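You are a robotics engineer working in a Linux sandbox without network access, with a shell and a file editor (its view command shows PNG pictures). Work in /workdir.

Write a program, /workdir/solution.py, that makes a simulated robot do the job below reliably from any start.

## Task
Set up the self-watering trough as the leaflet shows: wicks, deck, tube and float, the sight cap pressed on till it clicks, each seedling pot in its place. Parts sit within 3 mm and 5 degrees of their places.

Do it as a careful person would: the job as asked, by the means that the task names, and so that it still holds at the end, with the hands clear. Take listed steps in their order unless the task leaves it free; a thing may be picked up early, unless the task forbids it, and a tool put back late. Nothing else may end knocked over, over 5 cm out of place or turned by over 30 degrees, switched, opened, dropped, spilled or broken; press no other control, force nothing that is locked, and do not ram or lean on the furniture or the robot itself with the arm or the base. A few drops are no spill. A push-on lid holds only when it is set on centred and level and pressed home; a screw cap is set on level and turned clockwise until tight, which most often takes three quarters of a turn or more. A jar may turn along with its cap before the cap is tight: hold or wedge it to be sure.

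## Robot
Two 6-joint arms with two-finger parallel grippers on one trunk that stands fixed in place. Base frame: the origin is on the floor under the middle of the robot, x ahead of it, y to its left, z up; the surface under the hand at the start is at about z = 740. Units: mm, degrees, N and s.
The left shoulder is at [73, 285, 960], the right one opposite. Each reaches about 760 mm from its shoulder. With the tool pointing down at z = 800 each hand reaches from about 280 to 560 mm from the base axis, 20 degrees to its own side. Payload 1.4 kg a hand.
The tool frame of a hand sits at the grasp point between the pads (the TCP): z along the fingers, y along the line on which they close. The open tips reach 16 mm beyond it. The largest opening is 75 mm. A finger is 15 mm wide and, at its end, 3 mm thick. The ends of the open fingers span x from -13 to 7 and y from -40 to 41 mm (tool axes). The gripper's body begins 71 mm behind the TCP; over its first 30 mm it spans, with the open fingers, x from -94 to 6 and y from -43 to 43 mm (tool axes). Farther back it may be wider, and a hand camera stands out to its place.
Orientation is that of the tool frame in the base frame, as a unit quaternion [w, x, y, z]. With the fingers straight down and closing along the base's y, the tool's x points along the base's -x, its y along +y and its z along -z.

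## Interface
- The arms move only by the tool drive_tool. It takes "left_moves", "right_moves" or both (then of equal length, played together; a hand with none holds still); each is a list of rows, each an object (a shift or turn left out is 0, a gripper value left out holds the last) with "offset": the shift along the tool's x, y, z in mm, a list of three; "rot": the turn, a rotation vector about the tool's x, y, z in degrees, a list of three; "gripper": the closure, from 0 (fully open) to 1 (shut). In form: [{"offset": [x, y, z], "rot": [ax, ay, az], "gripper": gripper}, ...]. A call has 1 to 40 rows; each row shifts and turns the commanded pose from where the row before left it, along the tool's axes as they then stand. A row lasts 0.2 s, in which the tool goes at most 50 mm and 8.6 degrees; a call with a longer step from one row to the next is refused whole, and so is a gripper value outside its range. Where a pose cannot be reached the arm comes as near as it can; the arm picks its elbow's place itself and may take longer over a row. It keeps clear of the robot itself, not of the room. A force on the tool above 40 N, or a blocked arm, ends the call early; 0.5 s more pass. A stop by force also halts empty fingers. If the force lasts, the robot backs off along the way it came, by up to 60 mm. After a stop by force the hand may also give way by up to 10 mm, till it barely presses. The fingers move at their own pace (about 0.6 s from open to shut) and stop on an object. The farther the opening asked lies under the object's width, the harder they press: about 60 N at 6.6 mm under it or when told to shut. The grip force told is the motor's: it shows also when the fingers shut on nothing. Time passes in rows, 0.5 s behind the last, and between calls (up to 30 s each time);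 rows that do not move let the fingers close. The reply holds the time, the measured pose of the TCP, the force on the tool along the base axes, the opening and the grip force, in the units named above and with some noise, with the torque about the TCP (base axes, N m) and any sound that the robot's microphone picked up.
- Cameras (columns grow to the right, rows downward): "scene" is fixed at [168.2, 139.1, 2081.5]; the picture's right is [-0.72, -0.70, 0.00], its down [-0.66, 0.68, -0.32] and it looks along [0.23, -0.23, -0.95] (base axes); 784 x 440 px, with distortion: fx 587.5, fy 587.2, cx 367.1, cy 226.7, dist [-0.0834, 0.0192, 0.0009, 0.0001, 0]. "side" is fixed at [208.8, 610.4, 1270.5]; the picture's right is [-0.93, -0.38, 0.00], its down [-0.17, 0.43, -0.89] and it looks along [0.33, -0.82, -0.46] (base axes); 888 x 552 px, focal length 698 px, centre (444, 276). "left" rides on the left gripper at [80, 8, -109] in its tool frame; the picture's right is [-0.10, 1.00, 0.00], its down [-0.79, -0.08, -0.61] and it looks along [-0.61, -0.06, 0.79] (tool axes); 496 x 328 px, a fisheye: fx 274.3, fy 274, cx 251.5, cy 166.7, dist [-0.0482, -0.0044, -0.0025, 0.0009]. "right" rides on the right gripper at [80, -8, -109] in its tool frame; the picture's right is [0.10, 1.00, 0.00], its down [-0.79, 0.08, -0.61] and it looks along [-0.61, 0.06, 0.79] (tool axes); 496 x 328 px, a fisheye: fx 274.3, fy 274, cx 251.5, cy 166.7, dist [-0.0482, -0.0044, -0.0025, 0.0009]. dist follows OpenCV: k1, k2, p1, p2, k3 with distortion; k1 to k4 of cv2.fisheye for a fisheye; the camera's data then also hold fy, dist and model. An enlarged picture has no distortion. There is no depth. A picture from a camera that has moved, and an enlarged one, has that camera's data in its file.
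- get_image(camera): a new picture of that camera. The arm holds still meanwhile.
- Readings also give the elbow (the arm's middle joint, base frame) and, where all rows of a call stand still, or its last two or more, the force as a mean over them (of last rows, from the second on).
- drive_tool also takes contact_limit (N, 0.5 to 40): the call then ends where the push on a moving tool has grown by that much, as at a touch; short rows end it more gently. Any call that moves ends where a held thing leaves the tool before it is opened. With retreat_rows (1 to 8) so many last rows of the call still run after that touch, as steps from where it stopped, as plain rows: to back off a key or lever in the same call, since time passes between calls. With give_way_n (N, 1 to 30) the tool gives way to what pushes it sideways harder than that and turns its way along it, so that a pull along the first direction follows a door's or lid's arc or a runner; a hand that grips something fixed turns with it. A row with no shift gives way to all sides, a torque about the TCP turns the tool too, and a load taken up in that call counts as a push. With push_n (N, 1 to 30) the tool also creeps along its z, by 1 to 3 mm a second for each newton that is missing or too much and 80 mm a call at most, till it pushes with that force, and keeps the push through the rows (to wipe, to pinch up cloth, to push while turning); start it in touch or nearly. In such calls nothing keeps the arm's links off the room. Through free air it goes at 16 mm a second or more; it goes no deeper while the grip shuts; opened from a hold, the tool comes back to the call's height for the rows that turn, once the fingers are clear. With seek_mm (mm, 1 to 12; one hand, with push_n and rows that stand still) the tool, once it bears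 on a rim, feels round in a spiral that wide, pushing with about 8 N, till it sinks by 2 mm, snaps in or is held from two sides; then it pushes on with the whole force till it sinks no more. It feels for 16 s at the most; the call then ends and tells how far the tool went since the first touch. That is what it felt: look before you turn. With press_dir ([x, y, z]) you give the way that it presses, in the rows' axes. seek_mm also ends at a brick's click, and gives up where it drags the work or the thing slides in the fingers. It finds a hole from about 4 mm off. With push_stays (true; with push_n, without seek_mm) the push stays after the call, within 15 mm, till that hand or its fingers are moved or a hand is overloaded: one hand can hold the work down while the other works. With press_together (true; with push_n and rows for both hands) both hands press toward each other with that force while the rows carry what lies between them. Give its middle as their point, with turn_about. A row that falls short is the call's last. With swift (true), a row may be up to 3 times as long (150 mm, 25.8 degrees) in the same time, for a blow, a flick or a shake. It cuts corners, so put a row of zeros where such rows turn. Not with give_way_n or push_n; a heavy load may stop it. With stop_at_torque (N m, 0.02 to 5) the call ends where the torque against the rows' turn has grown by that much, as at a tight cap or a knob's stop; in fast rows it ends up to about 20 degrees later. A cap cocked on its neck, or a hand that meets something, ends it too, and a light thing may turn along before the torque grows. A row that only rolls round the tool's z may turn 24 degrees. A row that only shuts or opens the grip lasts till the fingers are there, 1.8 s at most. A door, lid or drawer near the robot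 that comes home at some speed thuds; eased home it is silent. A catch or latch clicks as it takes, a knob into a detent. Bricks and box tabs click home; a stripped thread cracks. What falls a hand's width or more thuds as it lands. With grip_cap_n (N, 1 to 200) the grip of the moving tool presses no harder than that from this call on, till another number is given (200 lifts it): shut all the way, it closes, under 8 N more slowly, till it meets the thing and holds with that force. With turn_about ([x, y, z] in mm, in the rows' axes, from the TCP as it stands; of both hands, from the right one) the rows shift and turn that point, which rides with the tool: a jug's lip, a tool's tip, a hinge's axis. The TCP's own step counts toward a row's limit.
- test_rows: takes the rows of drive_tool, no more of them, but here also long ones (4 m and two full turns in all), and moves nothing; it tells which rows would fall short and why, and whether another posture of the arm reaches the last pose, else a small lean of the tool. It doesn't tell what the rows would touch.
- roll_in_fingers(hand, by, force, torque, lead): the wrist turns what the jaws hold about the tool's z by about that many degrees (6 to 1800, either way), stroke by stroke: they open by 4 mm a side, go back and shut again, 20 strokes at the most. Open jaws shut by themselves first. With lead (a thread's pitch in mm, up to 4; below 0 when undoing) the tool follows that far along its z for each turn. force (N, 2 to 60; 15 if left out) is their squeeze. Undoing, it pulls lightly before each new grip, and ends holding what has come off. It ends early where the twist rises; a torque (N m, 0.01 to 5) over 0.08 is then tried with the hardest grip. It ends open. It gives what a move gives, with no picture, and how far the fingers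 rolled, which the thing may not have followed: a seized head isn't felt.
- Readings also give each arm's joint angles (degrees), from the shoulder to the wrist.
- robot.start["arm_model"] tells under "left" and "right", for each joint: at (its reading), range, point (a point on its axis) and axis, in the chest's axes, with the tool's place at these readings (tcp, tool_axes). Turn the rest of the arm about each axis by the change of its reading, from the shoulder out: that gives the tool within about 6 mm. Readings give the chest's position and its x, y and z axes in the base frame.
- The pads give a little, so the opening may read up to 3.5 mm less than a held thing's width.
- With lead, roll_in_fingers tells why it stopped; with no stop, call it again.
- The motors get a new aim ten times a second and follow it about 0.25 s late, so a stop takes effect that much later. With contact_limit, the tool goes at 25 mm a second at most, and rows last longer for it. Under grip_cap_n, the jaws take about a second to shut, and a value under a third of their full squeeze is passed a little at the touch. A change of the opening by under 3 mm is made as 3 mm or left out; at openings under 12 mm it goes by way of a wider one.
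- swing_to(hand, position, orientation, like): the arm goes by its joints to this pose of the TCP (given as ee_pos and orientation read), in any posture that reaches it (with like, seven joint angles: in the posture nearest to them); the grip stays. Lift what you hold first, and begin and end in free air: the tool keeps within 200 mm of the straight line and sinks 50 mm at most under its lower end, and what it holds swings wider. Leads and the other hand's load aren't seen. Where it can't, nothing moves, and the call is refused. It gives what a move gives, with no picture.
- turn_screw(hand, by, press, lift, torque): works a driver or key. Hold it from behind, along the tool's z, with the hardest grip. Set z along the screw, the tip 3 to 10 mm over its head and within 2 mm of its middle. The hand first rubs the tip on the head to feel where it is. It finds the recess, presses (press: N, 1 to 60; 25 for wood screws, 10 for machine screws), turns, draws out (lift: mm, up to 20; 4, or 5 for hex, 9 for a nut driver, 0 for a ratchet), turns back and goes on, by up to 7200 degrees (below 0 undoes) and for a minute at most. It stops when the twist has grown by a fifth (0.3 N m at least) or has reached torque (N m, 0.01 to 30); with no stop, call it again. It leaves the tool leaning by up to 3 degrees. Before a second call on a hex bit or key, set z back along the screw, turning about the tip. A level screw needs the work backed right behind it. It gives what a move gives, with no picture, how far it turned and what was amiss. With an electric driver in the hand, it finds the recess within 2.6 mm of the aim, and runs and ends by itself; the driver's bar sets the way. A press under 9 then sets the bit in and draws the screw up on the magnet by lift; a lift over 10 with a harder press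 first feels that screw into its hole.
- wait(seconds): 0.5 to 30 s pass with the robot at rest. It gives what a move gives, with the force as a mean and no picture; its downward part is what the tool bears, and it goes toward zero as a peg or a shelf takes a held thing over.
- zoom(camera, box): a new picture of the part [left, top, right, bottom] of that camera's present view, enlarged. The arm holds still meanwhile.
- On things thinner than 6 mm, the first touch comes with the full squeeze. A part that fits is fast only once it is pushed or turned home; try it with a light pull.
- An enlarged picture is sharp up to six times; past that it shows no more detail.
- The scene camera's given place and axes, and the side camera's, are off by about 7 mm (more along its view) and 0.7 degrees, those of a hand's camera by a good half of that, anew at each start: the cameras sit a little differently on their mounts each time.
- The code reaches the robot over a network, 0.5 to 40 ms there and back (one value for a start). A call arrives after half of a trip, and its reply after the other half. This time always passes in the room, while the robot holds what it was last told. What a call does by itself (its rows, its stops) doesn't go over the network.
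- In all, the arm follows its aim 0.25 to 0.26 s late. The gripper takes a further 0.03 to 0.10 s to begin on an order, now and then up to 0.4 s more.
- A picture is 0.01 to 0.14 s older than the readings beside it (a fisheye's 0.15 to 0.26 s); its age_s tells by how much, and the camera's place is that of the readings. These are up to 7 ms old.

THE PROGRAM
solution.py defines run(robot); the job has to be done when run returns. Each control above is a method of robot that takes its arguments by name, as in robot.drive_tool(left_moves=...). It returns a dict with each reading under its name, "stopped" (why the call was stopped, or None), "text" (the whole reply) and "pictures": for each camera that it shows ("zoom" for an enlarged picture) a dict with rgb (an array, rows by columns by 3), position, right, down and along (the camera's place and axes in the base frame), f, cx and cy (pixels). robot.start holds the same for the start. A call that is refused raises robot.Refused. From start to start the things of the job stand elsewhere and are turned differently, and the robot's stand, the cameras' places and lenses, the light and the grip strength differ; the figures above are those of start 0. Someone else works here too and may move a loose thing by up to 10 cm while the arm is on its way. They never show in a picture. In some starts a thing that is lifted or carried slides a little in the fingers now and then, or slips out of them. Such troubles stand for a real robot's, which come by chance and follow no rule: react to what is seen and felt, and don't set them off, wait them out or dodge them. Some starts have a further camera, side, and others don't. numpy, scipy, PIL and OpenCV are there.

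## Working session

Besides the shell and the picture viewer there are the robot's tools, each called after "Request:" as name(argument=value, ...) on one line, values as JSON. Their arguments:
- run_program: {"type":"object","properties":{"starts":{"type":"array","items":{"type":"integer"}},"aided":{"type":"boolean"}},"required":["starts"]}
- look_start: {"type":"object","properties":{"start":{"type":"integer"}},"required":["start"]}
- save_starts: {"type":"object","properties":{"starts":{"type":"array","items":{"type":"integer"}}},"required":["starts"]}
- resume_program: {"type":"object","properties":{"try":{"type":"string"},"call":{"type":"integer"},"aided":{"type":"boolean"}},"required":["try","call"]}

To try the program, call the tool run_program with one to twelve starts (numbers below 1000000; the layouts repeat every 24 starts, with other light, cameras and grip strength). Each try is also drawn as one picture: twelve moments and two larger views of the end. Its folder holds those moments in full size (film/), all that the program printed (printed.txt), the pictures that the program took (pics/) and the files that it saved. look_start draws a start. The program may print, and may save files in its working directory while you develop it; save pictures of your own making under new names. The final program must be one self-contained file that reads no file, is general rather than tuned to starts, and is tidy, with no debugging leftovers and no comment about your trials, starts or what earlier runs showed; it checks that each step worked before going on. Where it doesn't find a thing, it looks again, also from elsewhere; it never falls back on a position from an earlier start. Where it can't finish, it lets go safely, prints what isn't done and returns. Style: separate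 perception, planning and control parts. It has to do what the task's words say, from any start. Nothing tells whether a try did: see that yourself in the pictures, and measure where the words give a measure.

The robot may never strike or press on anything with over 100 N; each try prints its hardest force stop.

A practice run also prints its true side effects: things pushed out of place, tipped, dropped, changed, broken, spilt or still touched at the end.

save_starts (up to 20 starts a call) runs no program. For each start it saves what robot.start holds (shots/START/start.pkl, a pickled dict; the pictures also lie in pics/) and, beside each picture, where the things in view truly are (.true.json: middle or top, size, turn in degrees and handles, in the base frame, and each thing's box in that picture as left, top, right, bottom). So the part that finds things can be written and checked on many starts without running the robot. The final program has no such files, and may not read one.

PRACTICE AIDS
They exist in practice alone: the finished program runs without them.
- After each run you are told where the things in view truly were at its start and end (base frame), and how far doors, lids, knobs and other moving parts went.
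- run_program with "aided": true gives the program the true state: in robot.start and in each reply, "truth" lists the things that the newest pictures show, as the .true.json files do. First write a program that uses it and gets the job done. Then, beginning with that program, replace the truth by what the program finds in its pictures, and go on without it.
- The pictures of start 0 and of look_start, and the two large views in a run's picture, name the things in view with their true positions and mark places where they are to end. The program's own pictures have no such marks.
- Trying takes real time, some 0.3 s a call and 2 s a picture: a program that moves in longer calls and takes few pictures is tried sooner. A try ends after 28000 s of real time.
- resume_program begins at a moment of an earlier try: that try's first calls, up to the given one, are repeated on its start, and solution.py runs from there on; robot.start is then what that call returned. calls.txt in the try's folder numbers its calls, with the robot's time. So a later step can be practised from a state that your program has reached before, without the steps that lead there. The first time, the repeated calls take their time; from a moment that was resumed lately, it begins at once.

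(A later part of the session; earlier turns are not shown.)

Request:
run_program(starts=[45,38,37,40,42,43])

```text
start 45: the program ran to its end; ended at 555 s after 378 calls; force stops 0; side effects: none; picture: runs/035_start45/film.png
truly, at the start (base frame, mm): watering trough middle [588.0, -140.0, 771.0], turned -90.0 degrees; clay wick middle [478.0, -48.0, 758.0], turned 115.0 degrees; clay wick middle [326.0, -171.0, 758.0], turned -164.0 degrees; clay wick middle [573.0, -304.0, 758.0], turned 23.0 degrees; pot deck middle [499.0, 184.0, 754.0], turned 117.0 degrees; level tube middle [681.0, -329.0, 775.0], turned 58.0 degrees; level float middle [383.0, -123.0, 789.0], turned -98.0 degrees; pink seedling pot middle [491.0, -125.0, 787.0], turned 131.0 degrees; yellow seedling pot middle [411.0, -281.0, 787.0], turned 139.0 degrees; blue seedling pot middle [423.0, -519.0, 787.0], turned -42.0 degrees; sight cap middle [669.0, -257.0, 755.0], turned -118.0 degrees; parts block middle [389.0, -80.0, 748.0], turned -98.0 degrees; filter screen middle [488.0, -565.0, 757.0], turned -90.0 degrees; valve wheel middle [398.0, -615.0, 753.0], turned -90.0 degrees; filter bowl middle [583.0, -580.0, 767.0], turned -90.0 degrees; pressure gauge middle [408.0, -700.0, 755.0], turned -65.0 degrees
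truly, at the end (base frame, mm): watering trough middle [588.0, -140.0, 771.0], turned -90.0 degrees; clay wick middle [587.0, -100.0, 766.0], turned 86.0 degrees; clay wick middle [588.0, -181.0, 766.0], turned 176.0 degrees; clay wick middle [588.0, -42.0, 766.0], turned -46.0 degrees; pot deck middle [587.0, -141.0, 804.0], turned -90.0 degrees; level tube middle [588.0, -239.0, 783.0], turned 59.0 degrees; level float middle [588.0, -239.0, 792.0], turned -122.0 degrees; pink seedling pot middle [587.0, -43.0, 812.0], turned 131.0 degrees; yellow seedling pot middle [587.0, -102.0, 812.0], turned -161.0 degrees; blue seedling pot middle [587.0, -181.0, 812.0], turned 49.0 degrees; sight cap middle [588.0, -239.0, 835.0], turned 156.0 degrees; plant carton back bottom flap middle [382.0, 620.0, 751.0], turned to 0.0 degrees (shut 90.0, open 0.0); plant carton right bottom flap middle [386.0, 585.0, 744.0], turned to -0.0 degrees (shut 90.0, open 0.0); valve wheel middle [398.0, -615.0, 753.0], turned -90.0 degrees; pressure gauge middle [408.0, -700.0, 755.0], turned -65.0 degrees; plant carton front bottom flap middle [382.0, 770.0, 742.0], turned to 0.0 degrees (shut 90.0, open 0.0)
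truly, parts that move: plant carton back bottom flap turns from 90 (shut) to 0 (open) degrees: 0 at the start, 0 to 0 on the way, 0 at the end; plant carton right bottom flap turns from 90 (shut) to 0 (open) degrees: -0 at the start, -0 to -0 on the way, -0 at the end; plant carton right wall turns from 90 (shut) to 0 (open) degrees: 2 at the start, 2 to 2 on the way, 2 at the end; plant carton front bottom flap turns from 90 (shut) to 0 (open) degrees: 0 at the start, 0 to 0 on the way, 0 at the end
Trouble: the yellow pot slipped out of the fingers
The trough is set up.

start 38: the program ran to its end; ended at 689 s after 444 calls; force stops 0; side effects: none; picture: runs/035_start38/film.png
truly, at the start (base frame, mm): watering trough middle [568.0, -158.0, 771.0], turned -94.0 degrees; clay wick middle [296.0, -125.0, 758.0], turned -163.0 degrees; clay wick middle [389.0, -311.0, 758.0], turned -19.0 degrees; clay wick middle [419.0, -134.0, 758.0], turned 129.0 degrees; pot deck middle [550.0, 129.0, 754.0], turned -99.0 degrees; level tube middle [576.0, -337.0, 775.0], turned 46.0 degrees; level float middle [358.0, -213.0, 789.0], turned -90.0 degrees; pink seedling pot middle [458.0, -264.0, 787.0], turned 126.0 degrees; yellow seedling pot middle [571.0, -436.0, 787.0], turned 167.0 degrees; blue seedling pot middle [357.0, -397.0, 787.0], turned -47.0 degrees; sight cap middle [267.0, -421.0, 755.0], turned 8.0 degrees; parts block middle [358.0, -170.0, 748.0], turned -90.0 degrees; filter screen middle [438.0, -615.0, 757.0], turned -90.0 degrees; address label middle [463.0, 340.0, 815.0], turned -90.0 degrees; valve wheel middle [348.0, -665.0, 753.0], turned -90.0 degrees; label feeder middle [489.0, 340.0, 777.0], turned -90.0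 degrees
truly, at the end (base frame, mm): watering trough middle [568.0, -158.0, 771.0], turned -94.0 degrees; clay wick middle [575.0, -61.0, 766.0], turned 157.0 degrees; clay wick middle [571.0, -118.0, 766.0], turned -9.0 degrees; clay wick middle [566.0, -198.0, 766.0], turned 120.0 degrees; pot deck middle [568.0, -159.0, 804.0], turned -94.0 degrees; level tube middle [563.0, -256.0, 783.0], turned 36.0 degrees; level float middle [562.0, -256.0, 792.0], turned -102.0 degrees; pink seedling pot middle [576.0, -63.0, 812.0], turned 148.0 degrees; yellow seedling pot middle [572.0, -119.0, 812.0], turned -123.0 degrees; blue seedling pot middle [565.0, -199.0, 812.0], turned 34.0 degrees; sight cap middle [563.0, -256.0, 835.0], turned 156.0 degrees; plant carton back bottom flap middle [332.0, 570.0, 751.0], turned to 0.0 degrees (shut 90.0, open 0.0); plant carton right bottom flap middle [336.0, 535.0, 744.0], turned to -0.0 degrees (shut 90.0, open 0.0); plant carton front bottom flap middle [332.0, 720.0, 742.0], turned to 0.0 degrees (shut 90.0, open 0.0); valve wheel middle [348.0, -665.0, 753.0], turned -90.0 degrees; plant carton left bottom flap middle [336.0, 755.0, 748.0], turned to 0.0 degrees (shut 90.0, open 0.0)
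truly, parts that move: plant carton back bottom flap turns from 90 (shut) to 0 (open) degrees: 0 at the start, 0 to 0 on the way, 0 at the end; plant carton right bottom flap turns from 90 (shut) to 0 (open) degrees: -0 at the start, -0 to -0 on the way, -0 at the end; plant carton front bottom flap turns from 90 (shut) to 0 (open) degrees: 0 at the start, 0 to 0 on the way, 0 at the end; plant carton left bottom flap turns from 90 (shut) to 0 (open) degrees: 0 at the start, 0 to 0 on the way, 0 at the end; plant carton back wall turns from 90 (shut) to 0 (open) degrees: 178 at the start, 178 to 178 on the way, 178 at the end; plant carton right wall turns from 90 (shut) to 0 (open) degrees: 2 at the start, 2 to 2 on the way, 2 at the end
Trouble: the trough isn't where it was
Trouble: the trough isn't where it was
Trouble: the pink pot doesn't go in
The trough is set up.

start 37: the program ran to its end; ended at 528 s after 333 calls; force stops 0; side effects: none; picture: runs/035_start37/film.png
truly, at the start (base frame, mm): watering trough middle [559.0, -11.0, 771.0], turned -119.0 degrees; clay wick middle [378.0, -293.0, 758.0], turned 162.0 degrees; clay wick middle [535.0, -247.0, 758.0], turned 92.0 degrees; clay wick middle [375.0, -242.0, 758.0], turned 57.0 degrees; pot deck middle [510.0, 262.0, 754.0], turned -177.0 degrees; level tube middle [377.0, -411.0, 775.0], turned 167.0 degrees; level float middle [396.0, -121.0, 789.0], turned -98.0 degrees; pink seedling pot middle [604.0, -385.0, 787.0], turned -92.0 degrees; yellow seedling pot middle [646.0, -238.0, 787.0], turned -94.0 degrees; blue seedling pot middle [443.0, -290.0, 787.0], turned 160.0 degrees; sight cap middle [407.0, 123.0, 755.0], turned -113.0 degrees; valve wheel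 middle [398.0, -515.0, 753.0], turned -90.0 degrees; pressure gauge middle [408.0, -600.0, 755.0], turned -65.0 degrees; parts block middle [402.0, -79.0, 748.0], turned -98.0 degrees; filter screen middle [488.0, -465.0, 757.0], turned -90.0 degrees; filter bowl middle [583.0, -480.0, 767.0], turned -90.0 degrees
truly, at the end (base frame, mm): watering trough middle [559.0, -11.0, 771.0], turned -119.0 degrees; clay wick middle [577.0, 23.0, 766.0], turned -138.0 degrees; clay wick middle [606.0, 75.0, 766.0], turned 133.0 degrees; clay wick middle [540.0, -47.0, 766.0], turned 88.0 degrees; pot deck middle [557.0, -12.0, 804.0], turned -119.0 degrees; level tube middle [511.0, -97.0, 783.0], turned -149.0 degrees; level float middle [511.0, -98.0, 792.0], turned -107.0 degrees; pink seedling pot middle [605.0, 75.0, 812.0], turned -52.0 degrees; yellow seedling pot middle [576.0, 24.0, 812.0], turned -64.0 degrees; blue seedling pot middle [538.0, -47.0, 812.0], turned -161.0 degrees; sight cap middle [511.0, -97.0, 835.0], turned 132.0 degrees; valve wheel middle [398.0, -515.0, 753.0], turned -90.0 degrees; pressure gauge middle [408.0, -600.0, 755.0], turned -65.0 degrees; plant carton right bottom flap middle [386.0, 685.0, 744.0], turned to -0.0 degrees (shut 90.0, open 0.0); plant carton back bottom flap middle [382.0, 720.0, 751.0], turned to 0.0 degrees (shut 90.0, open 0.0)
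truly, parts that move: plant carton right bottom flap turns from 90 (shut) to 0 (open) degrees: -0 at the start, -0 to -0 on the way, -0 at the end; plant carton back bottom flap turns from 90 (shut) to 0 (open) degrees: 0 at the start, 0 to 0 on the way, 0 at the end
The trough is set up.

start 40: the program ran to its end; ended at 459 s after 302 calls; force stops 0; side effects: none; picture: runs/035_start40/film.png
truly, at the start (base frame, mm): watering trough middle [523.0, -150.0, 771.0], turned -87.0 degrees; clay wick middle [231.0, -172.0, 758.0], turned -25.0 degrees; clay wick middle [380.0, -97.0, 758.0], turned 170.0 degrees; clay wick middle [250.0, -220.0, 758.0], turned -100.0 degrees; pot deck middle [405.0, 130.0, 754.0], turned -136.0 degrees; level tube middle [330.0, -303.0, 775.0], turned 180.0 degrees; level float middle [321.0, -168.0, 789.0], turned -92.0 degrees; pink seedling pot middle [416.0, -433.0, 787.0], turned -54.0 degrees; yellow seedling pot middle [544.0, -382.0, 787.0], turned 28.0 degrees; blue seedling pot middle [413.0, -259.0, 787.0], turned 29.0 degrees; sight cap middle [406.0, -181.0, 755.0], turned 123.0 degrees; parts block middle [323.0, -125.0, 748.0], turned -92.0 degrees; address label middle [413.0, 390.0, 815.0], turned -90.0 degrees; filter screen middle [388.0, -565.0, 757.0], turned -90.0 degrees; label feeder middle [439.0, 390.0, 777.0], turned -90.0 degrees
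truly, at the end (base frame, mm): watering trough middle [523.0, -150.0, 771.0], turned -87.0 degrees; clay wick middle [520.0, -111.0, 766.0], turned -84.0 degrees; clay wick middle [517.0, -52.0, 766.0], turned 172.0 degrees; clay wick middle [525.0, -191.0, 766.0], turned -160.0 degrees; pot deck middle [523.0, -150.0, 804.0], turned -87.0 degrees; level tube middle [528.0, -249.0, 783.0], turned -171.0 degrees; level float middle [528.0, -249.0, 792.0], turned -111.0 degrees; pink seedling pot middle [519.0, -51.0, 812.0], turned 46.0 degrees; yellow seedling pot middle [522.0, -109.0, 812.0], turned 102.0 degrees; blue seedling pot middle [526.0, -189.0, 812.0], turned 89.0 degrees; sight cap middle [528.0, -249.0, 835.0], turned -135.0 degrees; plant carton back bottom flap middle [282.0, 620.0, 751.0], turned to 0.0 degrees (shut 90.0, open 0.0); plant carton right bottom flap middle [286.0, 585.0, 744.0], turned to -0.0 degrees (shut 90.0, open 0.0); valve wheel middle [298.0, -615.0, 753.0], turned -90.0 degrees; pressure gauge middle [308.0, -700.0, 755.0], turned -65.0 degrees; plant carton back wall middle [376.0, 620.0, 751.0], turned to 178.0 degrees (shut 90.0, open 0.0)
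truly, parts that move: plant carton back bottom flap turns from 90 (shut) to 0 (open) degrees: 0 at the start, 0 to 0 on the way, 0 at the end; plant carton right bottom flap turns from 90 (shut) to 0 (open) degrees: -0 at the start, -0 to -0 on the way, -0 at the end; plant carton right wall turns from 90 (shut) to 0 (open) degrees: 2 at the start, 2 to 2 on the way, 2 at the end; plant carton back wall turns from 90 (shut) to 0 (open) degrees: 178 at the start, 178 to 178 on the way, 178 at the end
The trough is set up.

start 42: the program ran to its end; ended at 498 s after 334 calls; force stops 0; side effects: none; picture: runs/035_start42/film.png
truly, at the start (base frame, mm): watering trough middle [615.0, -338.0, 771.0], turned -91.0 degrees; clay wick middle [456.0, -266.0, 758.0], turned 141.0 degrees; clay wick middle [621.0, -116.0, 758.0], turned -123.0 degrees; clay wick middle [323.0, -169.0, 758.0], turned -3.0 degrees; pot deck middle [525.0, 66.0, 754.0], turned 43.0 degrees; level tube middle [474.0, -96.0, 775.0], turned -38.0 degrees; level float middle [399.0, -273.0, 789.0], turned -85.0 degrees; pink seedling pot middle [411.0, -439.0, 787.0], turned 30.0 degrees; yellow seedling pot middle [499.0, -508.0, 787.0], turned -170.0 degrees; blue seedling pot middle [581.0, -606.0, 787.0], turned 113.0 degrees; sight cap middle [371.0, -546.0, 755.0], turned -59.0 degrees; parts block middle [395.0, -230.0, 748.0], turned -85.0 degrees; valve wheel middle [398.0, -715.0, 753.0], turned -90.0 degrees; address label middle [513.0, 290.0, 815.0], turned -90.0 degrees; pressure gauge middle [408.0, -800.0, 755.0], turned -65.0 degrees; filter screen middle [488.0, -665.0, 757.0], turned -90.0 degrees
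truly, at the end (base frame, mm): watering trough middle [615.0, -338.0, 771.0], turned -91.0 degrees; clay wick middle [616.0, -240.0, 766.0], turned -130.0 degrees; clay wick middle [615.0, -377.0, 766.0], turned -148.0 degrees; clay wick middle [615.0, -297.0, 766.0], turned -33.0 degrees; pot deck middle [614.0, -337.0, 804.0], turned -91.0 degrees; level tube middle [615.0, -435.0, 783.0], turned -77.0 degrees; level float middle [614.0, -435.0, 792.0], turned -103.0 degrees; pink seedling pot middle [616.0, -240.0, 812.0], turned 8.0 degrees; yellow seedling pot middle [616.0, -297.0, 812.0], turned 155.0 degrees; blue seedling pot middle [614.0, -377.0, 812.0], turned 83.0 degrees; sight cap middle [614.0, -435.0, 835.0], turned -143.0 degrees; plant carton back bottom flap middle [382.0, 520.0, 751.0], turned to 0.0 degrees (shut 90.0, open 0.0); plant carton right bottom flap middle [386.0, 485.0, 744.0], turned to -0.0 degrees (shut 90.0, open 0.0); plant carton front bottom flap middle [382.0, 670.0, 742.0], turned to 0.0 degrees (shut 90.0, open 0.0); plant carton left bottom flap middle [386.0, 705.0, 748.0], turned to 0.0 degrees (shut 90.0, open 0.0); valve wheel middle [398.0, -715.0, 753.0], turned -90.0 degrees
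truly, parts that move: plant carton back bottom flap turns from 90 (shut) to 0 (open) degrees: 0 at the start, 0 to 0 on the way, 0 at the end; plant carton right bottom flap turns from 90 (shut) to 0 (open) degrees: -0 at the start, -0 to -0 on the way, -0 at the end; plant carton front bottom flap turns from 90 (shut) to 0 (open) degrees: 0 at the start, 0 to 0 on the way, 0 at the end; plant carton left bottom flap turns from 90 (shut) to 0 (open) degrees: 0 at the start, 0 to 0 on the way, 0 at the end; plant carton right wall turns from 90 (shut) to 0 (open) degrees: 2 at the start, 2 to 2 on the way, 2 at the end; plant carton right top flap turns from 90 (shut) to 0 (open) degrees: -0 at the start, -0 to -0 on the way, -0 at the end
The trough is set up.

start 43: the program ran to its end; ended at 647 s after 417 calls; force stops 0; side effects: none; picture: runs/035_start43/film.png
truly, at the start (base frame, mm): watering trough middle [675.0, -133.0, 771.0], turned 97.0 degrees; clay wick middle [552.0, -255.0, 758.0], turned 4.0 degrees; clay wick middle [453.0, -256.0, 758.0], turned -146.0 degrees; clay wick middle [586.0, 45.0, 758.0], turned -34.0 degrees; pot deck middle [571.0, 164.0, 754.0], turned 3.0 degrees; level tube middle [518.0, 32.0, 775.0], turned 178.0 degrees; level float middle [444.0, -132.0, 789.0], turned -92.0 degrees; pink seedling pot middle [459.0, -358.0, 787.0], turned 10.0 degrees; yellow seedling pot middle [446.0, -458.0, 787.0], turned -127.0 degrees; blue seedling pot middle [554.0, -322.0, 787.0], turned 167.0 degrees; sight cap middle [374.0, -48.0, 755.0], turned 62.0 degrees; address label middle [563.0, 440.0, 815.0], turned -90.0 degrees; plant carton right bottom flap middle [436.0, 635.0, 744.0], turned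 to -0.0 degrees (shut 90.0, open 0.0); label feeder middle [589.0, 440.0, 777.0], turned -90.0 degrees; valve wheel middle [448.0, -565.0, 753.0], turned -90.0 degrees; plant carton back bottom flap middle [432.0, 670.0, 751.0], turned to 0.0 degrees (shut 90.0, open 0.0)
truly, at the end (base frame, mm): watering trough middle [675.0, -133.0, 771.0], turned 97.0 degrees; clay wick middle [687.0, -230.0, 766.0], turned 18.0 degrees; clay wick middle [679.0, -173.0, 766.0], turned -144.0 degrees; clay wick middle [671.0, -93.0, 766.0], turned -97.0 degrees; pot deck middle [675.0, -132.0, 804.0], turned 97.0 degrees; level tube middle [663.0, -36.0, 783.0], turned 157.0 degrees; level float middle [663.0, -35.0, 792.0], turned -90.0 degrees; pink seedling pot middle [687.0, -229.0, 812.0], turned 41.0 degrees; yellow seedling pot middle [680.0, -171.0, 812.0], turned -66.0 degrees; blue seedling pot middle [670.0, -92.0, 812.0], turned 167.0 degrees; sight cap middle [663.0, -36.0, 835.0], turned 149.0 degrees; plant carton right bottom flap middle [436.0, 635.0, 744.0], turned to -0.0 degrees (shut 90.0, open 0.0); plant carton back bottom flap middle [432.0, 670.0, 751.0], turned to 0.0 degrees (shut 90.0, open 0.0)
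truly, parts that move: plant carton right bottom flap turns from 90 (shut) to 0 (open) degrees: -0 at the start, -0 to -0 on the way, -0 at the end; plant carton back bottom flap turns from 90 (shut) to 0 (open) degrees: 0 at the start, 0 to 0 on the way, 0 at the end
Trouble: the arm can't bring the wick to its place as it is held
Trouble: the deck isn't where it was
The trough is set up.
```

```bash
cd /workdir && for s in 45 38 37 40 42 43; do echo == $s; grep "!!\|STOP\|SHORT\|TEXT\|END" runs/035_start$s/out.txt | cut -c1-200; done; grep -n "!!" runs/035_start38/out.txt
```

```text
== 45
   TEXT 275 ['heard: snap']
   STOP 290 stopped in row 4 (right hand): the held thing left the tool; the commanded pose is now the measured one
   TEXT 290 ['stopped in row 4 (right hand): the held thing left the tool; the commanded pose is now the measured one']
!! Trouble: the yellow pot slipped out of the fingers
!! The trough is set up.
END 378 957 s, cpu 124 MB 499
== 38
   TEXT 248 ['heard: snap']
!! Trouble: the trough isn't where it was
!! Trouble: the trough isn't where it was
!! Trouble: the pink pot doesn't go in
!! The trough is set up.
END 444 1181 s, cpu 132 MB 479
== 37
   TEXT 227 ['heard: snap']
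!! The trough is set up.
END 333 829 s, cpu 108 MB 500
== 40
   TEXT 218 ['heard: snap']
!! The trough is set up.
END 302 782 s, cpu 115 MB 500
== 42
   TEXT 255 ['heard: snap']
!! The trough is set up.
END 334 865 s, cpu 98 MB 497
== 43
!! Trouble: the arm can't bring the wick to its place as it is held
!! Trouble: the deck isn't where it was
   TEXT 328 ['heard: snap']
!! The trough is set up.
END 417 1097 s, cpu 137 MB 495
396:!! Trouble: the trough isn't where it was
404:!! Trouble: the trough isn't where it was
473:!! Trouble: the pink pot doesn't go in
547:!! The trough is set up.
```

```bash
cd /workdir && sed -n 335,500p runs/035_start38/out.txt | cut -c1-190
```

```text
    settle 0 left [ 0.05 -0.07 -0.96] 0.2 F [-1.9  0.3  0. ]
   take c265 -> None gap 49.1 slip [-0.23 -0.   -0.3  -0.   -0.   20.03]
CHECKPOINT 265 advance
    settle 0 left [ 2.21  1.34 -1.13] 0.1 F [1.  0.3 0. ]
  m115 c267 yellow pot/held True n123 found 0.61 score 0.34 sur 5 d [-0.24 -0.84  1.7 ] lean 1.0 at [ 599. -129.  807.]
insert [c267 755s] az 50 tilt 29 at [ 596. -132.  857.] drop 1 gap 49.1
  m116 c268 deck/seated True n74 found 0.95 score 0.72 sur 3 d [3.17 2.83 3.18] lean 0.8 at [ 598. -166.  790.]
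    settle 3 left [-0.11  0.15 -1.05] 0.2 F [ 0.  -0.2 -0.3]
  m117 c272 deck/seated True n40 found 0.95 score 0.73 sur 3 d [3.65 0.6  2.21] lean 0.7 at [ 599. -166.  790.]
  m118 c272 yellow pot/held True n103 found 0.52 score 0.30 sur 1 d [-0.18 -0.33 -0.07] lean 0.2 at [ 599. -127.  795.]
   look_in c272 -> None rel [-3.26 -1.32 30.76] off 3.57 lean 0.5
    settle 3 left [-1.22 -0.61 -0.38] 0.3 F [-5.  -1.  -0.5]
  m119 c276 deck/seated True n42 found 0.95 score 0.73 sur 2 d [3.39 0.88 1.85] lean 0.6 at [ 599. -165.  791.]
  m120 c276 yellow pot/held True n114 found 0.53 score 0.31 sur 1 d [ 0.24  0.15 -0.08] lean 0.4 at [ 601. -126.  795.]
   look_in c276 -> None rel [-1.76 -0.75 30.74] off 1.97 lean 0.3
   lower c277 -> True to 24 w0 rel [ 2.12  1.62 26.27] off 2.67 lean 0.5 F [-1.3  0.  -0.7]
   lower c278 -> False to 1 w0 rel [2.71 1.61 4.93] off 3.15 lean 0.6 F [0.4 0.2 0.2]
release [c278 773s] F [0.4 0.2 0.2]
    settle 1 left [ 7.77  3.19 16.01] 3.1 F [-3.7 -1.5 -1.9]
  m121 c283 deck/seated True n88 found 0.82 score 0.59 sur 9 d [4.93 3.35 4.99] lean 0.8 at [ 600. -165.  791.]
  m122 c283 yellow pot/seated True n76 found 0.61 score 0.42 sur 3 d [ 1.38  0.52 -0.51] lean 0.5 at [ 605. -125.  764.]
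   sits c283 -> True yellow pot rel [ 1.06  0.42 -0.26] off 1.14 lean 0.6
CHECKPOINT 283 advance
approach [c283 781s] pink pot right az -0 tilt 23 at [ 480. -269.  793.] -> az 20 tilt 22 at [ 458. -176.  792.] stop
    settle 1 left [-0.56  0.84  0.5 ] 0.2 F [0.8 1.1 0. ]
  m123 c286 pink pot/loose True n141 found 0.77 score 0.46 sur 7 d [-0.69 -1.14 -4.21] lean 0.6 at [ 486. -269.  741.]
  m124 c286 deck/seated True n88 found 0.98 score 0.79 sur 5 d [ 0.08 -1.37  1.63] lean 0.2 at [ 600. -166.  791.]
  m125 c286 parts block/loose True n22 found 1.00 score 0.61 sur 0 d [ 0.36 -0.27 -0.05] lean 0.0 at [ 388. -173.  740.]
take [c286 788s] pink pot right az -0 tilt 22 at [ 481. -269.  793.] w 50 play 7.0
  m126 c288 pink pot/loose True n138 found 0.83 score 0.47 sur 4 d [-1.26  0.28 -2.92] lean 0.4 at [ 486. -269.  741.]
    settle 0 left [0.62 0.11 0.11] 0.3 F [0.8 0.3 1. ]
    settle 3 left [ 0.46 -0.11  1.44] 0.1 F [ 0.7 -0.5  0. ]
  m127 c292 pink pot/loose True n150 found 0.77 score 0.43 sur 3 d [-0.16  0.03 -2.08] lean 0.2 at [ 486. -269.  740.]
    settle 0 left [ 0.33 -0.45 -0.23] 0.2 F [ 0.7 -0.5  0. ]
    settle 0 left [ 0.33 -0.45 -0.23] 0.2 F [ 0.7 -0.5  0. ]
   take c294 -> None gap 48.9 slip [ 0.43  0.   -0.77 -0.    0.23 -0.3 ]
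CHECKPOINT 294 advance
    settle 0 left [-0.55  2.22 -0.3 ] 0.3 F [ 0.4 -0.7 -0.1]
  m128 c296 pink pot/held True n127 found 0.72 score 0.42 sur 0 d [ 0.07 -0.03 -0.04] lean 0.4 at [487.  47. 770.]
set_down [c296 806s] az 40 tilt 22 at [484.  44. 823.] gap 48.9
    settle 3 left [0.45 1.01 1.71] 0.3 F [-1.8 -1.  -1.9]
    settle 2 left [-1.37 -1.11 -3.01] 0.3 F [-0.7 -1.2  1.2]
release [c301 812s] F [-0.7 -1.2  1.2]
CHECKPOINT 303 advance
approach [c303 815s] pink pot left az -30 tilt 50 at [482.  55. 789.] -> az -50 tilt 50 at [604. -62. 820.] seat
    settle 1 left [ 1.08 -0.01 -0.73] 0.1 F [ 0.2 -0.1 -0.6]
  m129 c307 pink pot/loose True n155 found 0.77 score 0.33 sur 92 d [-35.83   2.36   1.87] lean 1.9 at [447.  51. 740.]
  m130 c307 deck/seated True n53 found 0.77 score 0.49 sur 43 d [-17.99 -12.08  -1.19] lean 1.4 at [ 598. -166.  790.]
take [c307 826s] pink pot left az -31 tilt 50 at [451.  62. 790.] w 50 play 7.0
  m131 c309 pink pot/loose True n86 found 0.79 score 0.50 sur 12 d [-3.19 -3.3   1.87] lean 0.5 at [458.  59. 741.]
    settle 1 left [ 0.06  0.97 -0.19] 0.3 F [ 1.2 -0.3  0.4]
    settle 2 left [ 0.51  0.98 -0.72] 0.4 F [-0.8 -0.3  1.3]
  m132 c313 pink pot/loose True n134 found 0.77 score 0.43 sur 3 d [-1.99 -0.67  0.52] lean 0.2 at [459.  58. 741.]
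    settle 0 left [-0.83  0.37 -1.17] 0.4 F [-0.8 -0.3  1.3]
    settle 0 left [-0.83  0.37 -1.17] 0.4 F [-0.8 -0.3  1.3]
   take c315 -> None gap 48.9 slip [-1.9   0.   -0.44  0.1   0.36 29.51]
CHECKPOINT 315 advance
    settle 0 left [1.5  2.07 0.08] 0.2 F [-0.5  0.4 -0.2]
  m133 c317 pink pot/held True n115 found 0.70 score 0.40 sur 1 d [-0.1   0.44 -0.35] lean 0.4 at [602. -70. 805.]
insert [c317 845s] az -49 tilt 50 at [598. -66. 855.] drop 5 gap 48.9
  m134 c318 deck/seated False n108 found 0.41 score 0.21 sur 160 d [-23.16   7.64  -2.02] lean 3.4 at [ 598. -167.  790.]
!! Trouble: the trough isn't where it was
CHECKPOINT 318 advance
survey [c320 857s] 
   survey c324 -> None []
    settle 0 left [ 0.24 -2.46  0.26] 0.4 F [ 0.4  0.3 -0.9]
  m135 c327 pink pot/held True n115 found 0.63 score 0.40 sur 1 d [0.09 0.13 0.08] lean 0.3 at [603. -67. 804.]
insert [c327 875s] az -48 tilt 50 at [600. -62. 854.] drop 5 gap 48.9
  m136 c328 deck/seated False n81 found 0.38 score 0.21 sur 39 d [-22.32   3.28  -3.57] lean 2.2 at [ 598. -167.  790.]
!! Trouble: the trough isn't where it was
CHECKPOINT 328 advance
survey [c330 890s] 
   survey c334 -> None []
    settle 0 left [ 1.05 -1.81  6.48] 1.4 F [0.7 0.5 0.3]
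  m137 c337 pink pot/held True n116 found 0.66 score 0.41 sur 4 d [ 1.03 -0.81 -0.09] lean 0.6 at [447. -24. 764.]
set_down [c337 908s] az -38 tilt 49 at [443. -20. 814.] gap 48.9
    settle 3 left [-0.66 -0.8   0.12] 0.2 F [-1.   0.6  0.4]
    settle 2 left [-1.17  1.61 -1.86] 0.6 F [-0.1  0.1 -0.3]
release [c342 914s] F [-0.1  0.1 -0.3]
CHECKPOINT 344 advance
approach [c344 917s] pink pot left az -40 tilt 50 at [445. -22. 789.] -> az -50 tilt 50 at [600. -63. 818.] seat
    settle 0 left [-0.86  0.14 -0.46] 0.3 F [ 0.2  0.1 -0.5]
  m138 c346 pink pot/loose True n150 found 0.73 score 0.46 sur 3 d [3.96 0.09 4.02] lean 1.2 at [450. -26. 740.]
  m139 c346 parts block/loose True n40 found 1.00 score 0.52 sur 81 d [-22.24   1.92  -1.68] lean 0.3 at [ 364. -171.  740.]
  m140 c346 deck/seated True n23 found 0.96 score 0.78 sur 9 d [-4.47  2.39 -2.43] lean 0.4 at [ 595. -165.  790.]
take [c346 921s] pink pot left az -40 tilt 50 at [446. -22. 790.] w 50 play 7.0
  m141 c348 pink pot/loose True n86 found 0.85 score 0.52 sur 7 d [-0.89 -0.05  0.96] lean 0.6 at [451. -26. 741.]
    settle 3 left [0.58 0.16 1.03] 0.1 F [ 0.8 -0.6 -0.2]
    settle 1 left [-0.11  0.14 -0.07] 0.4 F [0.  0.2 0.5]
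  m142 c353 pink pot/loose True n130 found 0.75 score 0.41 sur 1 d [-1.38  0.38 -0.53] lean 0.1 at [451. -26. 741.]
    settle 0 left [-0.52  0.64 -1.49] 0.5 F [0.  0.2 0.5]
    settle 0 left [-0.52  0.64 -1.49] 0.5 F [0.  0.2 0.5]
   take c355 -> None gap 48.9 slip [-2.12 -0.   -1.13  0.21  0.57 40.18]
CHECKPOINT 355 advance
    settle 0 left [-0.25  2.37 -0.58] 0.3 F [-1.4  1.3  0.2]
  m143 c357 pink pot/held True n113 found 0.73 score 0.42 sur 0 d [-0.17  0.51 -0.41] lean 0.3 at [598. -69. 804.]
insert [c357 940s] az -50 tilt 50 at [595. -64. 855.] drop 5 gap 48.9
  m144 c358 deck/seated True n93 found 0.52 score 0.34 sur 61 d [-21.95   3.48  -2.19] lean 1.6 at [ 582. -158.  792.]
    settle 3 left [ 0.59 -0.06  0.86] 0.1 F [ 0.2  1.1 -0.1]
  m145 c362 deck/seated True n30 found 0.87 score 0.66 sur 13 d [-2.17  0.78 -1.79] lean 1.1 at [ 581. -157.  792.]
  m146 c362 pink pot/held True n114 found 0.65 score 0.40 sur 1 d [-0.23 -0.07 -0.01] lean 0.1 at [584. -60. 800.]
   look_in c362 -> None rel [-1.   -0.69 34.72] off 1.09 lean 0.9
   lower c363 -> False to 24 w0 rel [ 1.62 -1.3  30.08] off 2.83 lean 0.8 F [-1.9  0.6  1.4]
  m147 c364 deck/seated True n33 found 0.85 score 0.62 sur 1 d [-1.07  0.68 -1.26] lean 0.3 at [ 581. -157.  792.]
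  m148 c364 pink pot/held True n115 found 0.63 score 0.37 sur 2 d [-0.3  -0.12  0.01] lean 0.3 at [586. -62. 797.]
   look_in c364 -> None rel [ 1.9  -2.32 32.01] off 3.71 lean 1.0
   lower c365 -> False to 23 w2.0 rel [ 2.7  -2.6  31.04] off 4.47 lean 1.3 F [-1.   1.7  0.5]
  m149 c366 deck/seated True n36 found 0.97 score 0.73 sur 4 d [-0.93  0.72 -0.09] lean 0.5 at [ 581. -157.  792.]
  m150 c366 pink pot/held True n116 found 0.71 score 0.38 sur 0 d [0.   0.06 0.04] lean 0.3 at [587. -63. 797.]
   look_in c366 -> None rel [ 2.32 -3.55 32.01] off 4.82 lean 1.4
    settle 0 left [-0.   -0.14  1.9 ] 0.1 F [ 0.5 -0.2 -1.2]
  m151 c368 deck/seated True n30 found 1.00 score 0.81 sur 2 d [0.1  1.78 0.06] lean 0.3 at [ 581. -157.  792.]
  m152 c368 pink pot/held True n107 found 0.68 score 0.39 sur 0 d [ 0.04  0.05 -0.06] lean 0.1 at [583. -60. 797.]
   look_in c368 -> None rel [-1.22 -1.63 31.6 ] off 2.03 lean 0.3
    settle 3 left [ 0.88 -0.1   1.24] 0.1 F [ 0.9 -0.5 -0.2]
  m153 c372 deck/seated True n31 found 0.97 score 0.79 sur 1 d [-0.14  1.18 -0.  ] lean 0.2 at [ 581. -156.  792.]
  m154 c372 pink pot/held True n115 found 0.68 score 0.41 sur 0 d [-0.09 -0.02 -0.06] lean 0.1 at [582. -60. 798.]
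   look_in c372 -> None rel [-1.53 -1.36 32.97] off 1.93 lean 0.1
   lower c373 -> False to 24 w0 rel [ 0.61 -0.37 29.29] off 1.21 lean 0.4 F [-0.5  0.2  0.4]
  m155 c374 deck/seated True n31 found 0.97 score 0.74 sur 2 d [-0.73  0.57 -1.63] lean 0.3 at [ 581. -156.  792.]
  m156 c374 pink pot/held True n112 found 0.68 score 0.39 sur 0 d [-0.11 -0.09 -0.01] lean 0.1 at [584. -59. 797.]
   look_in c374 -> None rel [ 0.33 -0.8  31.67] off 1.31 lean 0.6
   lower c375 -> False to 23 w3.0 rel [ 3.54 -0.59 30.62] off 4.06 lean 1.0 F [-1.3  0.2 -0.4]
  m157 c376 deck/seated True n33 found 0.97 score 0.72 sur 1 d [-0.59 -0.56 -0.35] lean 0.2 at [ 580. -156.  792.]
  m158 c376 pink pot/held True n105 found 0.67 score 0.38 sur 1 d [ 0.4  -0.14 -0.03] lean 0.2 at [587. -59. 797.]
   look_in c376 -> None rel [ 3.33 -0.34 31.73] off 3.80 lean 1.1
    settle 3 left [-0.1  -0.48  1.19] 0.0 F [ 0.9 -0.2 -0.6]
  m159 c381 deck/seated True n45 found 0.87 score 0.64 sur 2 d [-1.59 -1.06 -0.09] lean 0.2 at [ 580. -156.  792.]
  m160 c381 pink pot/held True n113 found 0.65 score 0.39 sur 0 d [ 0.1  -0.18 -0.07] lean 0.2 at [585. -57. 798.]
   look_in c381 -> None rel [ 0.89  1.43 32.69] off 1.77 lean 0.2
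   lower c382 -> False to 24 w0 rel [ 2.84 -0.56 30.32] off 3.33 lean 0.9 F [0.3 0.5 0.1]
  m161 c383 deck/seated True n45 found 0.87 score 0.61 sur 1 d [-0.75 -0.41 -0.34] lean 0.1 at [ 580. -156.  792.]
  m162 c383 pink pot/held True n112 found 0.67 score 0.37 sur 1 d [ 0.36 -0.43 -0.1 ] lean 0.6 at [586. -59. 797.]
   look_in c383 -> None rel [ 2.41 -0.38 31.61] off 2.91 lean 1.0
   lower c384 -> False to 23 w4.0 rel [ 2.75 -1.52 30.19] off 3.61 lean 0.8 F [-1.2  0.1 -0.3]
  m163 c385 deck/seated True n30 found 1.00 score 0.81 sur 6 d [0.2  2.62 0.03] lean 0.2 at [ 580. -156.  792.]
  m164 c385 pink pot/held True n111 found 0.73 score 0.40 sur 0 d [-0.21 -0.03  0.04] lean 0.2 at [585. -62. 796.]
   look_in c385 -> None rel [ 1.49 -4.15 31.01] off 4.73 lean 1.0
!! Trouble: the pink pot doesn't go in
CHECKPOINT 386 advance
survey [c388 1049s] 
   survey c392 -> None []
    settle 1 left [ 1.36 -0.46  2.19] 0.3 F [ 0.7 -0.7 -1.2]
  m165 c396 pink pot/held True n114 found 0.60 score 0.39 sur 0 d [-0.06  0.06 -0.01] lean 0.0 at [581. -58. 804.]
insert [c396 1077s] az -50 tilt 51 at [577. -53. 855.] drop 5 gap 48.9
  m166 c397 deck/seated True n60 found 0.88 score 0.66 sur 3 d [-2.28  0.9   0.53] lean 0.3 at [ 579. -155.  792.]
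    settle 3 left [-0.16  0.23 -1.1 ] 0.1 F [ 0.8  0.2 -0.5]
  m167 c401 deck/seated True n49 found 0.88 score 0.63 sur 3 d [-0.09 -0.18 -0.64] lean 0.0 at [ 579. -155.  792.]
  m168 c401 pink pot/held True n114 found 0.65 score 0.39 sur 0 d [-0.13  0.03 -0.  ] lean 0.1 at [581. -58. 801.]
   look_in c401 -> None rel [-1.18 -0.32 35.75] off 0.89 lean 0.1
   lower c402 -> True to 24 w0 rel [ 0.64 -0.55 25.5 ] off 1.21 lean 0.1 F [-1.2  0.4  0. ]
   lower c403 -> True to 5 w0 rel [-0.34 -0.59  6.37] off 0.68 lean 0.1 F [-0.6  0.7  1. ]
release [c403 1093s] F [-0.6  0.7  1. ]
    settle 0 left [-0.54  1.34 -1.9 ] 0.5 F [-2.4  1.4 -0.2]
  m169 c407 deck/seated True n35 found 0.97 score 0.81 sur 4 d [-0.39  1.07  0.31] lean 1.0 at [ 579. -155.  792.]
  m170 c407 pink pot/seated True n74 found 0.66 score 0.46 sur 1 d [ 1.09 -0.84  0.08] lean 0.3 at [583. -57. 766.]
   sits c407 -> True pink pot rel [ 0.58 -0.25  0.38] off 0.63 lean 0.2
CHECKPOINT 407 advance
approach [c407 1102s] blue pot right az -20 tilt 22 at [ 379. -398.  792.] -> az 60 tilt 22 at [ 575. -198.  829.] seat
    settle 0 left [ 2.37 -0.01 -2.41] 1.0 F [ 0.4 -0.9  0.3]
  m171 c410 blue pot/loose True n144 found 0.84 score 0.49 sur 3 d [-2.73  0.92 -2.43] lean 0.6 at [ 384. -398.  739.]
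take [c410 1114s] blue pot right az -20 tilt 22 at [ 380. -397.  791.] w 50 play 7.0
  m172 c412 blue pot/loose True n140 found 0.83 score 0.48 sur 1 d [-2.6  -0.09 -1.07] lean 0.4 at [ 384. -398.  739.]
    settle 1 left [ 0.48 -1.01 -0.09] 0.3 F [-2.7  1.2  0. ]
    settle 1 left [0.19 0.79 0.3 ] 0.3 F [-0.1  0.1  0.7]
  m173 c415 blue pot/loose True n150 found 0.75 score 0.40 sur 3 d [-1.26 -1.34 -1.36] lean 0.3 at [ 384. -399.  739.]
```

```bash
cd /workdir && grep -n "trough/\|deck/\|^approach\|^sight\|find_fingers" runs/035_start38/out.txt | cut -c1-170 | head -75
```

```text
1:   find_fingers c2 -> True left
2:   find_fingers c4 -> True left
3:   find_fingers c7 -> True right
4:   find_fingers c9 -> True right
8:sight [c14 185s] trough
10:   find_fingers c16 -> True right
11:  m1 c17 trough/loose True n346 found 0.88 score 0.55 sur 13 d [-4.21 -2.59 -9.29] lean 4.7 at [ 584. -159.  740.]
14:approach [c17 219s] wick right az 0 tilt 22 at [ 401. -311.  777.] -> az 10 tilt 22 at [ 579. -200.  786.] seat
18:  m5 c19 trough/loose True n74 found 0.89 score 0.59 sur 25 d [-1.11  0.35 -4.24] lean 1.5 at [ 587. -161.  740.]
22:approach [c19 232s] wick right az 20 tilt 22 at [ 433. -137.  777.] -> az 10 tilt 21 at [ 581. -201.  785.] seat
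24:  m8 c22 trough/loose True n101 found 0.96 score 0.65 sur 6 d [ 1.55 -2.92 -1.73] lean 0.6 at [ 588. -159.  740.]
40:  m15 c34 trough/loose True n345 found 0.92 score 0.62 sur 9 d [ 3.47 -0.48  4.28] lean 0.3 at [ 593. -156.  740.]
42:  m16 c37 trough/loose True n275 found 0.91 score 0.60 sur 3 d [0.98 1.31 2.1 ] lean 0.2 at [ 594. -156.  740.]
46:  m17 c39 trough/loose True n277 found 0.92 score 0.62 sur 2 d [0.86 1.   0.98] lean 0.1 at [ 595. -156.  740.]
53:  m18 c45 trough/loose True n149 found 0.91 score 0.64 sur 5 d [0.54 0.53 2.92] lean 0.4 at [ 595. -156.  740.]
57:approach [c45 278s] wick right az 0 tilt 29 at [ 410. -309.  776.] -> az 10 tilt 28 at [ 593. -117.  785.] seat
60:  m21 c47 trough/loose True n91 found 0.81 score 0.56 sur 3 d [-0.88 -0.16 -1.05] lean 0.2 at [ 594. -156.  740.]
77:  m28 c59 trough/loose True n316 found 0.93 score 0.64 sur 3 d [1.43 0.22 3.09] lean 0.2 at [ 595. -156.  740.]
79:  m29 c62 trough/loose True n204 found 0.93 score 0.65 sur 2 d [1.37 0.67 2.18] lean 0.2 at [ 596. -156.  740.]
83:  m30 c64 trough/loose True n197 found 0.94 score 0.66 sur 0 d [ 0.02 -0.33  0.05] lean 0.1 at [ 596. -156.  740.]
90:  m31 c70 trough/loose True n157 found 0.97 score 0.67 sur 4 d [ 1.38 -1.05  2.56] lean 0.5 at [ 595. -156.  740.]
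94:approach [c70 333s] wick right az 40 tilt 35 at [ 317. -127.  776.] -> az 0 tilt 34 at [596. -58. 785.] seat
111:  m38 c83 trough/loose True n265 found 0.87 score 0.59 sur 4 d [ 3.09 -0.48  2.91] lean 0.2 at [ 595. -153.  741.]
113:  m39 c87 trough/loose True n163 found 0.88 score 0.61 sur 1 d [1.41 0.97 1.76] lean 0.2 at [ 595. -153.  741.]
120:  m40 c93 trough/loose True n130 found 0.80 score 0.54 sur 7 d [-0.6  -0.57  2.36] lean 0.4 at [ 594. -153.  741.]
124:approach [c93 382s] deck left az -9 tilt 22 at [571. 136. 765.] -> az -0 tilt 22 at [483. -25. 765.] stop
125:sight [c93 382s] deck
127:   find_fingers c97 -> True left
128:  m42 c98 trough/loose True n175 found 0.87 score 0.59 sur 28 d [-19.97 -31.74   3.39] lean 7.3 at [ 600. -170.  741.]
131:  m43 c100 deck/loose True n226 found 1.00 score 0.51 sur 84 d [-15.31  18.63  -6.66] lean 4.0 at [555. 130. 740.]
134:  m44 c103 deck/loose True n222 found 1.00 score 0.69 sur 20 d [4.01 1.82 3.72] lean 2.6 at [550. 130. 740.]
135:  m45 c105 deck/loose True n224 found 1.00 score 0.71 sur 23 d [-1.52  3.48 -5.5 ] lean 1.2 at [546. 131. 740.]
138:  m46 c109 deck/loose True n213 found 1.00 score 0.74 sur 4 d [ 0.64  0.81 -0.74] lean 0.8 at [545. 131. 740.]
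144:  m47 c113 deck/held True n219 found 0.98 score 0.72 sur 1 d [0.56 0.53 0.22] lean 0.8 at [463. 128. 769.]
150:approach [c119 440s] deck right az 30 tilt 29 at [458. 122. 765.] -> az -6 tilt 28 at [ 593. -166.  815.] seat
152:  m48 c122 deck/loose True n221 found 0.99 score 0.66 sur 87 d [41.55 -9.81  3.81] lean 0.3 at [502. 113. 740.]
154:  m49 c124 deck/loose True n224 found 0.99 score 0.72 sur 3 d [2.51 1.89 2.31] lean 0.2 at [503. 114. 740.]
157:  m50 c130 deck/loose True n217 found 0.98 score 0.71 sur 2 d [0.99 2.2  1.66] lean 0.3 at [503. 115. 741.]
163:  m51 c138 deck/held True n222 found 0.95 score 0.70 sur 4 d [ 1.11 -0.04  1.73] lean 0.0 at [ 600. -167.  816.]
165:  m52 c139 trough/loose True n133 found 0.80 score 0.59 sur 2 d [-1.06 -1.41 -1.78] lean 0.5 at [ 598. -166.  740.]
167:  m53 c143 trough/loose True n39 found 0.87 score 0.65 sur 4 d [-1.3   1.23 -0.94] lean 0.2 at [ 597. -167.  740.]
168:  m54 c143 deck/held True n222 found 0.95 score 0.72 sur 0 d [ 0.1   0.03 -0.01] lean 0.1 at [ 597. -166.  804.]
174:  m55 c149 deck/seated True n149 found 0.99 score 0.81 sur 2 d [-1.12 -0.31  1.78] lean 0.3 at [ 597. -168.  790.]
175:  m56 c149 trough/loose True n155 found 0.89 score 0.52 sur 6 d [-1.1  -1.28  0.86] lean 0.3 at [ 597. -168.  740.]
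176:  m57 c149 deck/seated True n159 found 0.95 score 0.70 sur 8 d [ 0.63  0.62 -0.94] lean 0.2 at [ 598. -167.  790.]
179:approach [c149 504s] tube right az 0 tilt 22 at [ 599. -345.  807.] -> az -0 tilt 21 at [ 585. -264.  819.] seat
183:  m60 c151 deck/seated True n39 found 0.97 score 0.80 sur 6 d [4.62 0.55 0.96] lean 0.1 at [ 599. -166.  790.]
196:  m64 c162 deck/seated True n155 found 0.96 score 0.76 sur 6 d [3.19 0.27 4.18] lean 0.8 at [ 600. -166.  790.]
198:  m65 c166 deck/seated True n61 found 1.00 score 0.80 sur 9 d [-2.96 -0.84 -1.98] lean 0.4 at [ 599. -166.  790.]
202:  m67 c169 deck/seated True n56 found 1.00 score 0.82 sur 2 d [-0.51  0.13 -0.64] lean 0.2 at [ 599. -165.  790.]
207:  m69 c173 deck/seated True n34 found 0.97 score 0.81 sur 1 d [-2.08 -0.4  -0.32] lean 0.3 at [ 598. -165.  790.]
211:  m71 c176 deck/seated True n26 found 1.00 score 0.84 sur 1 d [ 0.31 -1.01 -0.15] lean 0.1 at [ 598. -166.  790.]
217:  m73 c181 deck/seated True n62 found 0.98 score 0.82 sur 2 d [-1.63 -0.02  1.18] lean 0.1 at [ 598. -166.  790.]
221:approach [c181 563s] float right az 10 tilt 22 at [ 382. -216.  831.] -> az -0 tilt 22 at [ 586. -264.  843.] seat
226:  m78 c183 deck/seated True n64 found 0.94 score 0.78 sur 7 d [1.62 0.77 1.39] lean 0.1 at [ 599. -165.  790.]
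239:  m82 c195 deck/seated True n162 found 0.98 score 0.79 sur 2 d [-1.95 -0.92  0.82] lean 0.1 at [ 599. -166.  790.]
241:  m83 c198 deck/seated True n58 found 0.98 score 0.81 sur 4 d [-1.78  2.97  1.18] lean 0.2 at [ 598. -165.  790.]
249:  m86 c204 deck/seated True n67 found 0.99 score 0.82 sur 1 d [-0.17  1.29  0.38] lean 0.0 at [ 598. -165.  790.]
254:approach [c204 608s] sight cap right az -81 tilt -6 at [ 291. -421.  765.] -> az -60 tilt 6 at [ 336. -524.  765.] stop
274:approach [c221 652s] sight cap right az 30 tilt -35 at [ 345. -522.  763.] -> az -10 tilt 55 at [ 582. -262.  843.] seat
290:  m98 c232 deck/seated True n120 found 0.98 score 0.81 sur 1 d [ 2.08 -0.22  0.21] lean 0.2 at [ 599. -166.  790.]
292:  m99 c236 deck/seated True n23 found 1.00 score 0.83 sur 0 d [0.66 0.17 0.27] lean 0.0 at [ 599. -166.  790.]
298:  m102 c241 deck/seated True n43 found 1.00 score 0.82 sur 3 d [ 0.32 -0.64  0.94] lean 0.4 at [ 598. -166.  790.]
303:  m105 c243 deck/seated True n42 found 1.00 score 0.83 sur 1 d [-0.13 -0.11  0.02] lean 0.2 at [ 598. -166.  790.]
309:  m- c247 deck/seated None
315:  m- c249 deck/seated None
321:  m110 c253 deck/seated True n74 found 0.96 score 0.78 sur 3 d [-5.5  -0.35 -2.93] lean 0.9 at [ 598. -166.  790.]
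326:approach [c253 730s] yellow pot right az -20 tilt 29 at [ 592. -444.  792.] -> az 50 tilt 29 at [ 599. -130.  817.] seat
341:  m116 c268 deck/seated True n74 found 0.95 score 0.72 sur 3 d [3.17 2.83 3.18] lean 0.8 at [ 598. -166.  790.]
343:  m117 c272 deck/seated True n40 found 0.95 score 0.73 sur 3 d [3.65 0.6  2.21] lean 0.7 at [ 599. -166.  790.]
347:  m119 c276 deck/seated True n42 found 0.95 score 0.73 sur 2 d [3.39 0.88 1.85] lean 0.6 at [ 599. -165.  791.]
354:  m121 c283 deck/seated True n88 found 0.82 score 0.59 sur 9 d [4.93 3.35 4.99] lean 0.8 at [ 600. -165.  791.]
358:approach [c283 781s] pink pot right az -0 tilt 23 at [ 480. -269.  793.] -> az 20 tilt 22 at [ 458. -176.  792.] stop
361:  m124 c286 deck/seated True n88 found 0.98 score 0.79 sur 5 d [ 0.08 -1.37  1.63] lean 0.2 at [ 600. -166.  791.]
379:approach [c303 815s] pink pot left az -30 tilt 50 at [482.  55. 789.] -> az -50 tilt 50 at [604. -62. 820.] seat
```

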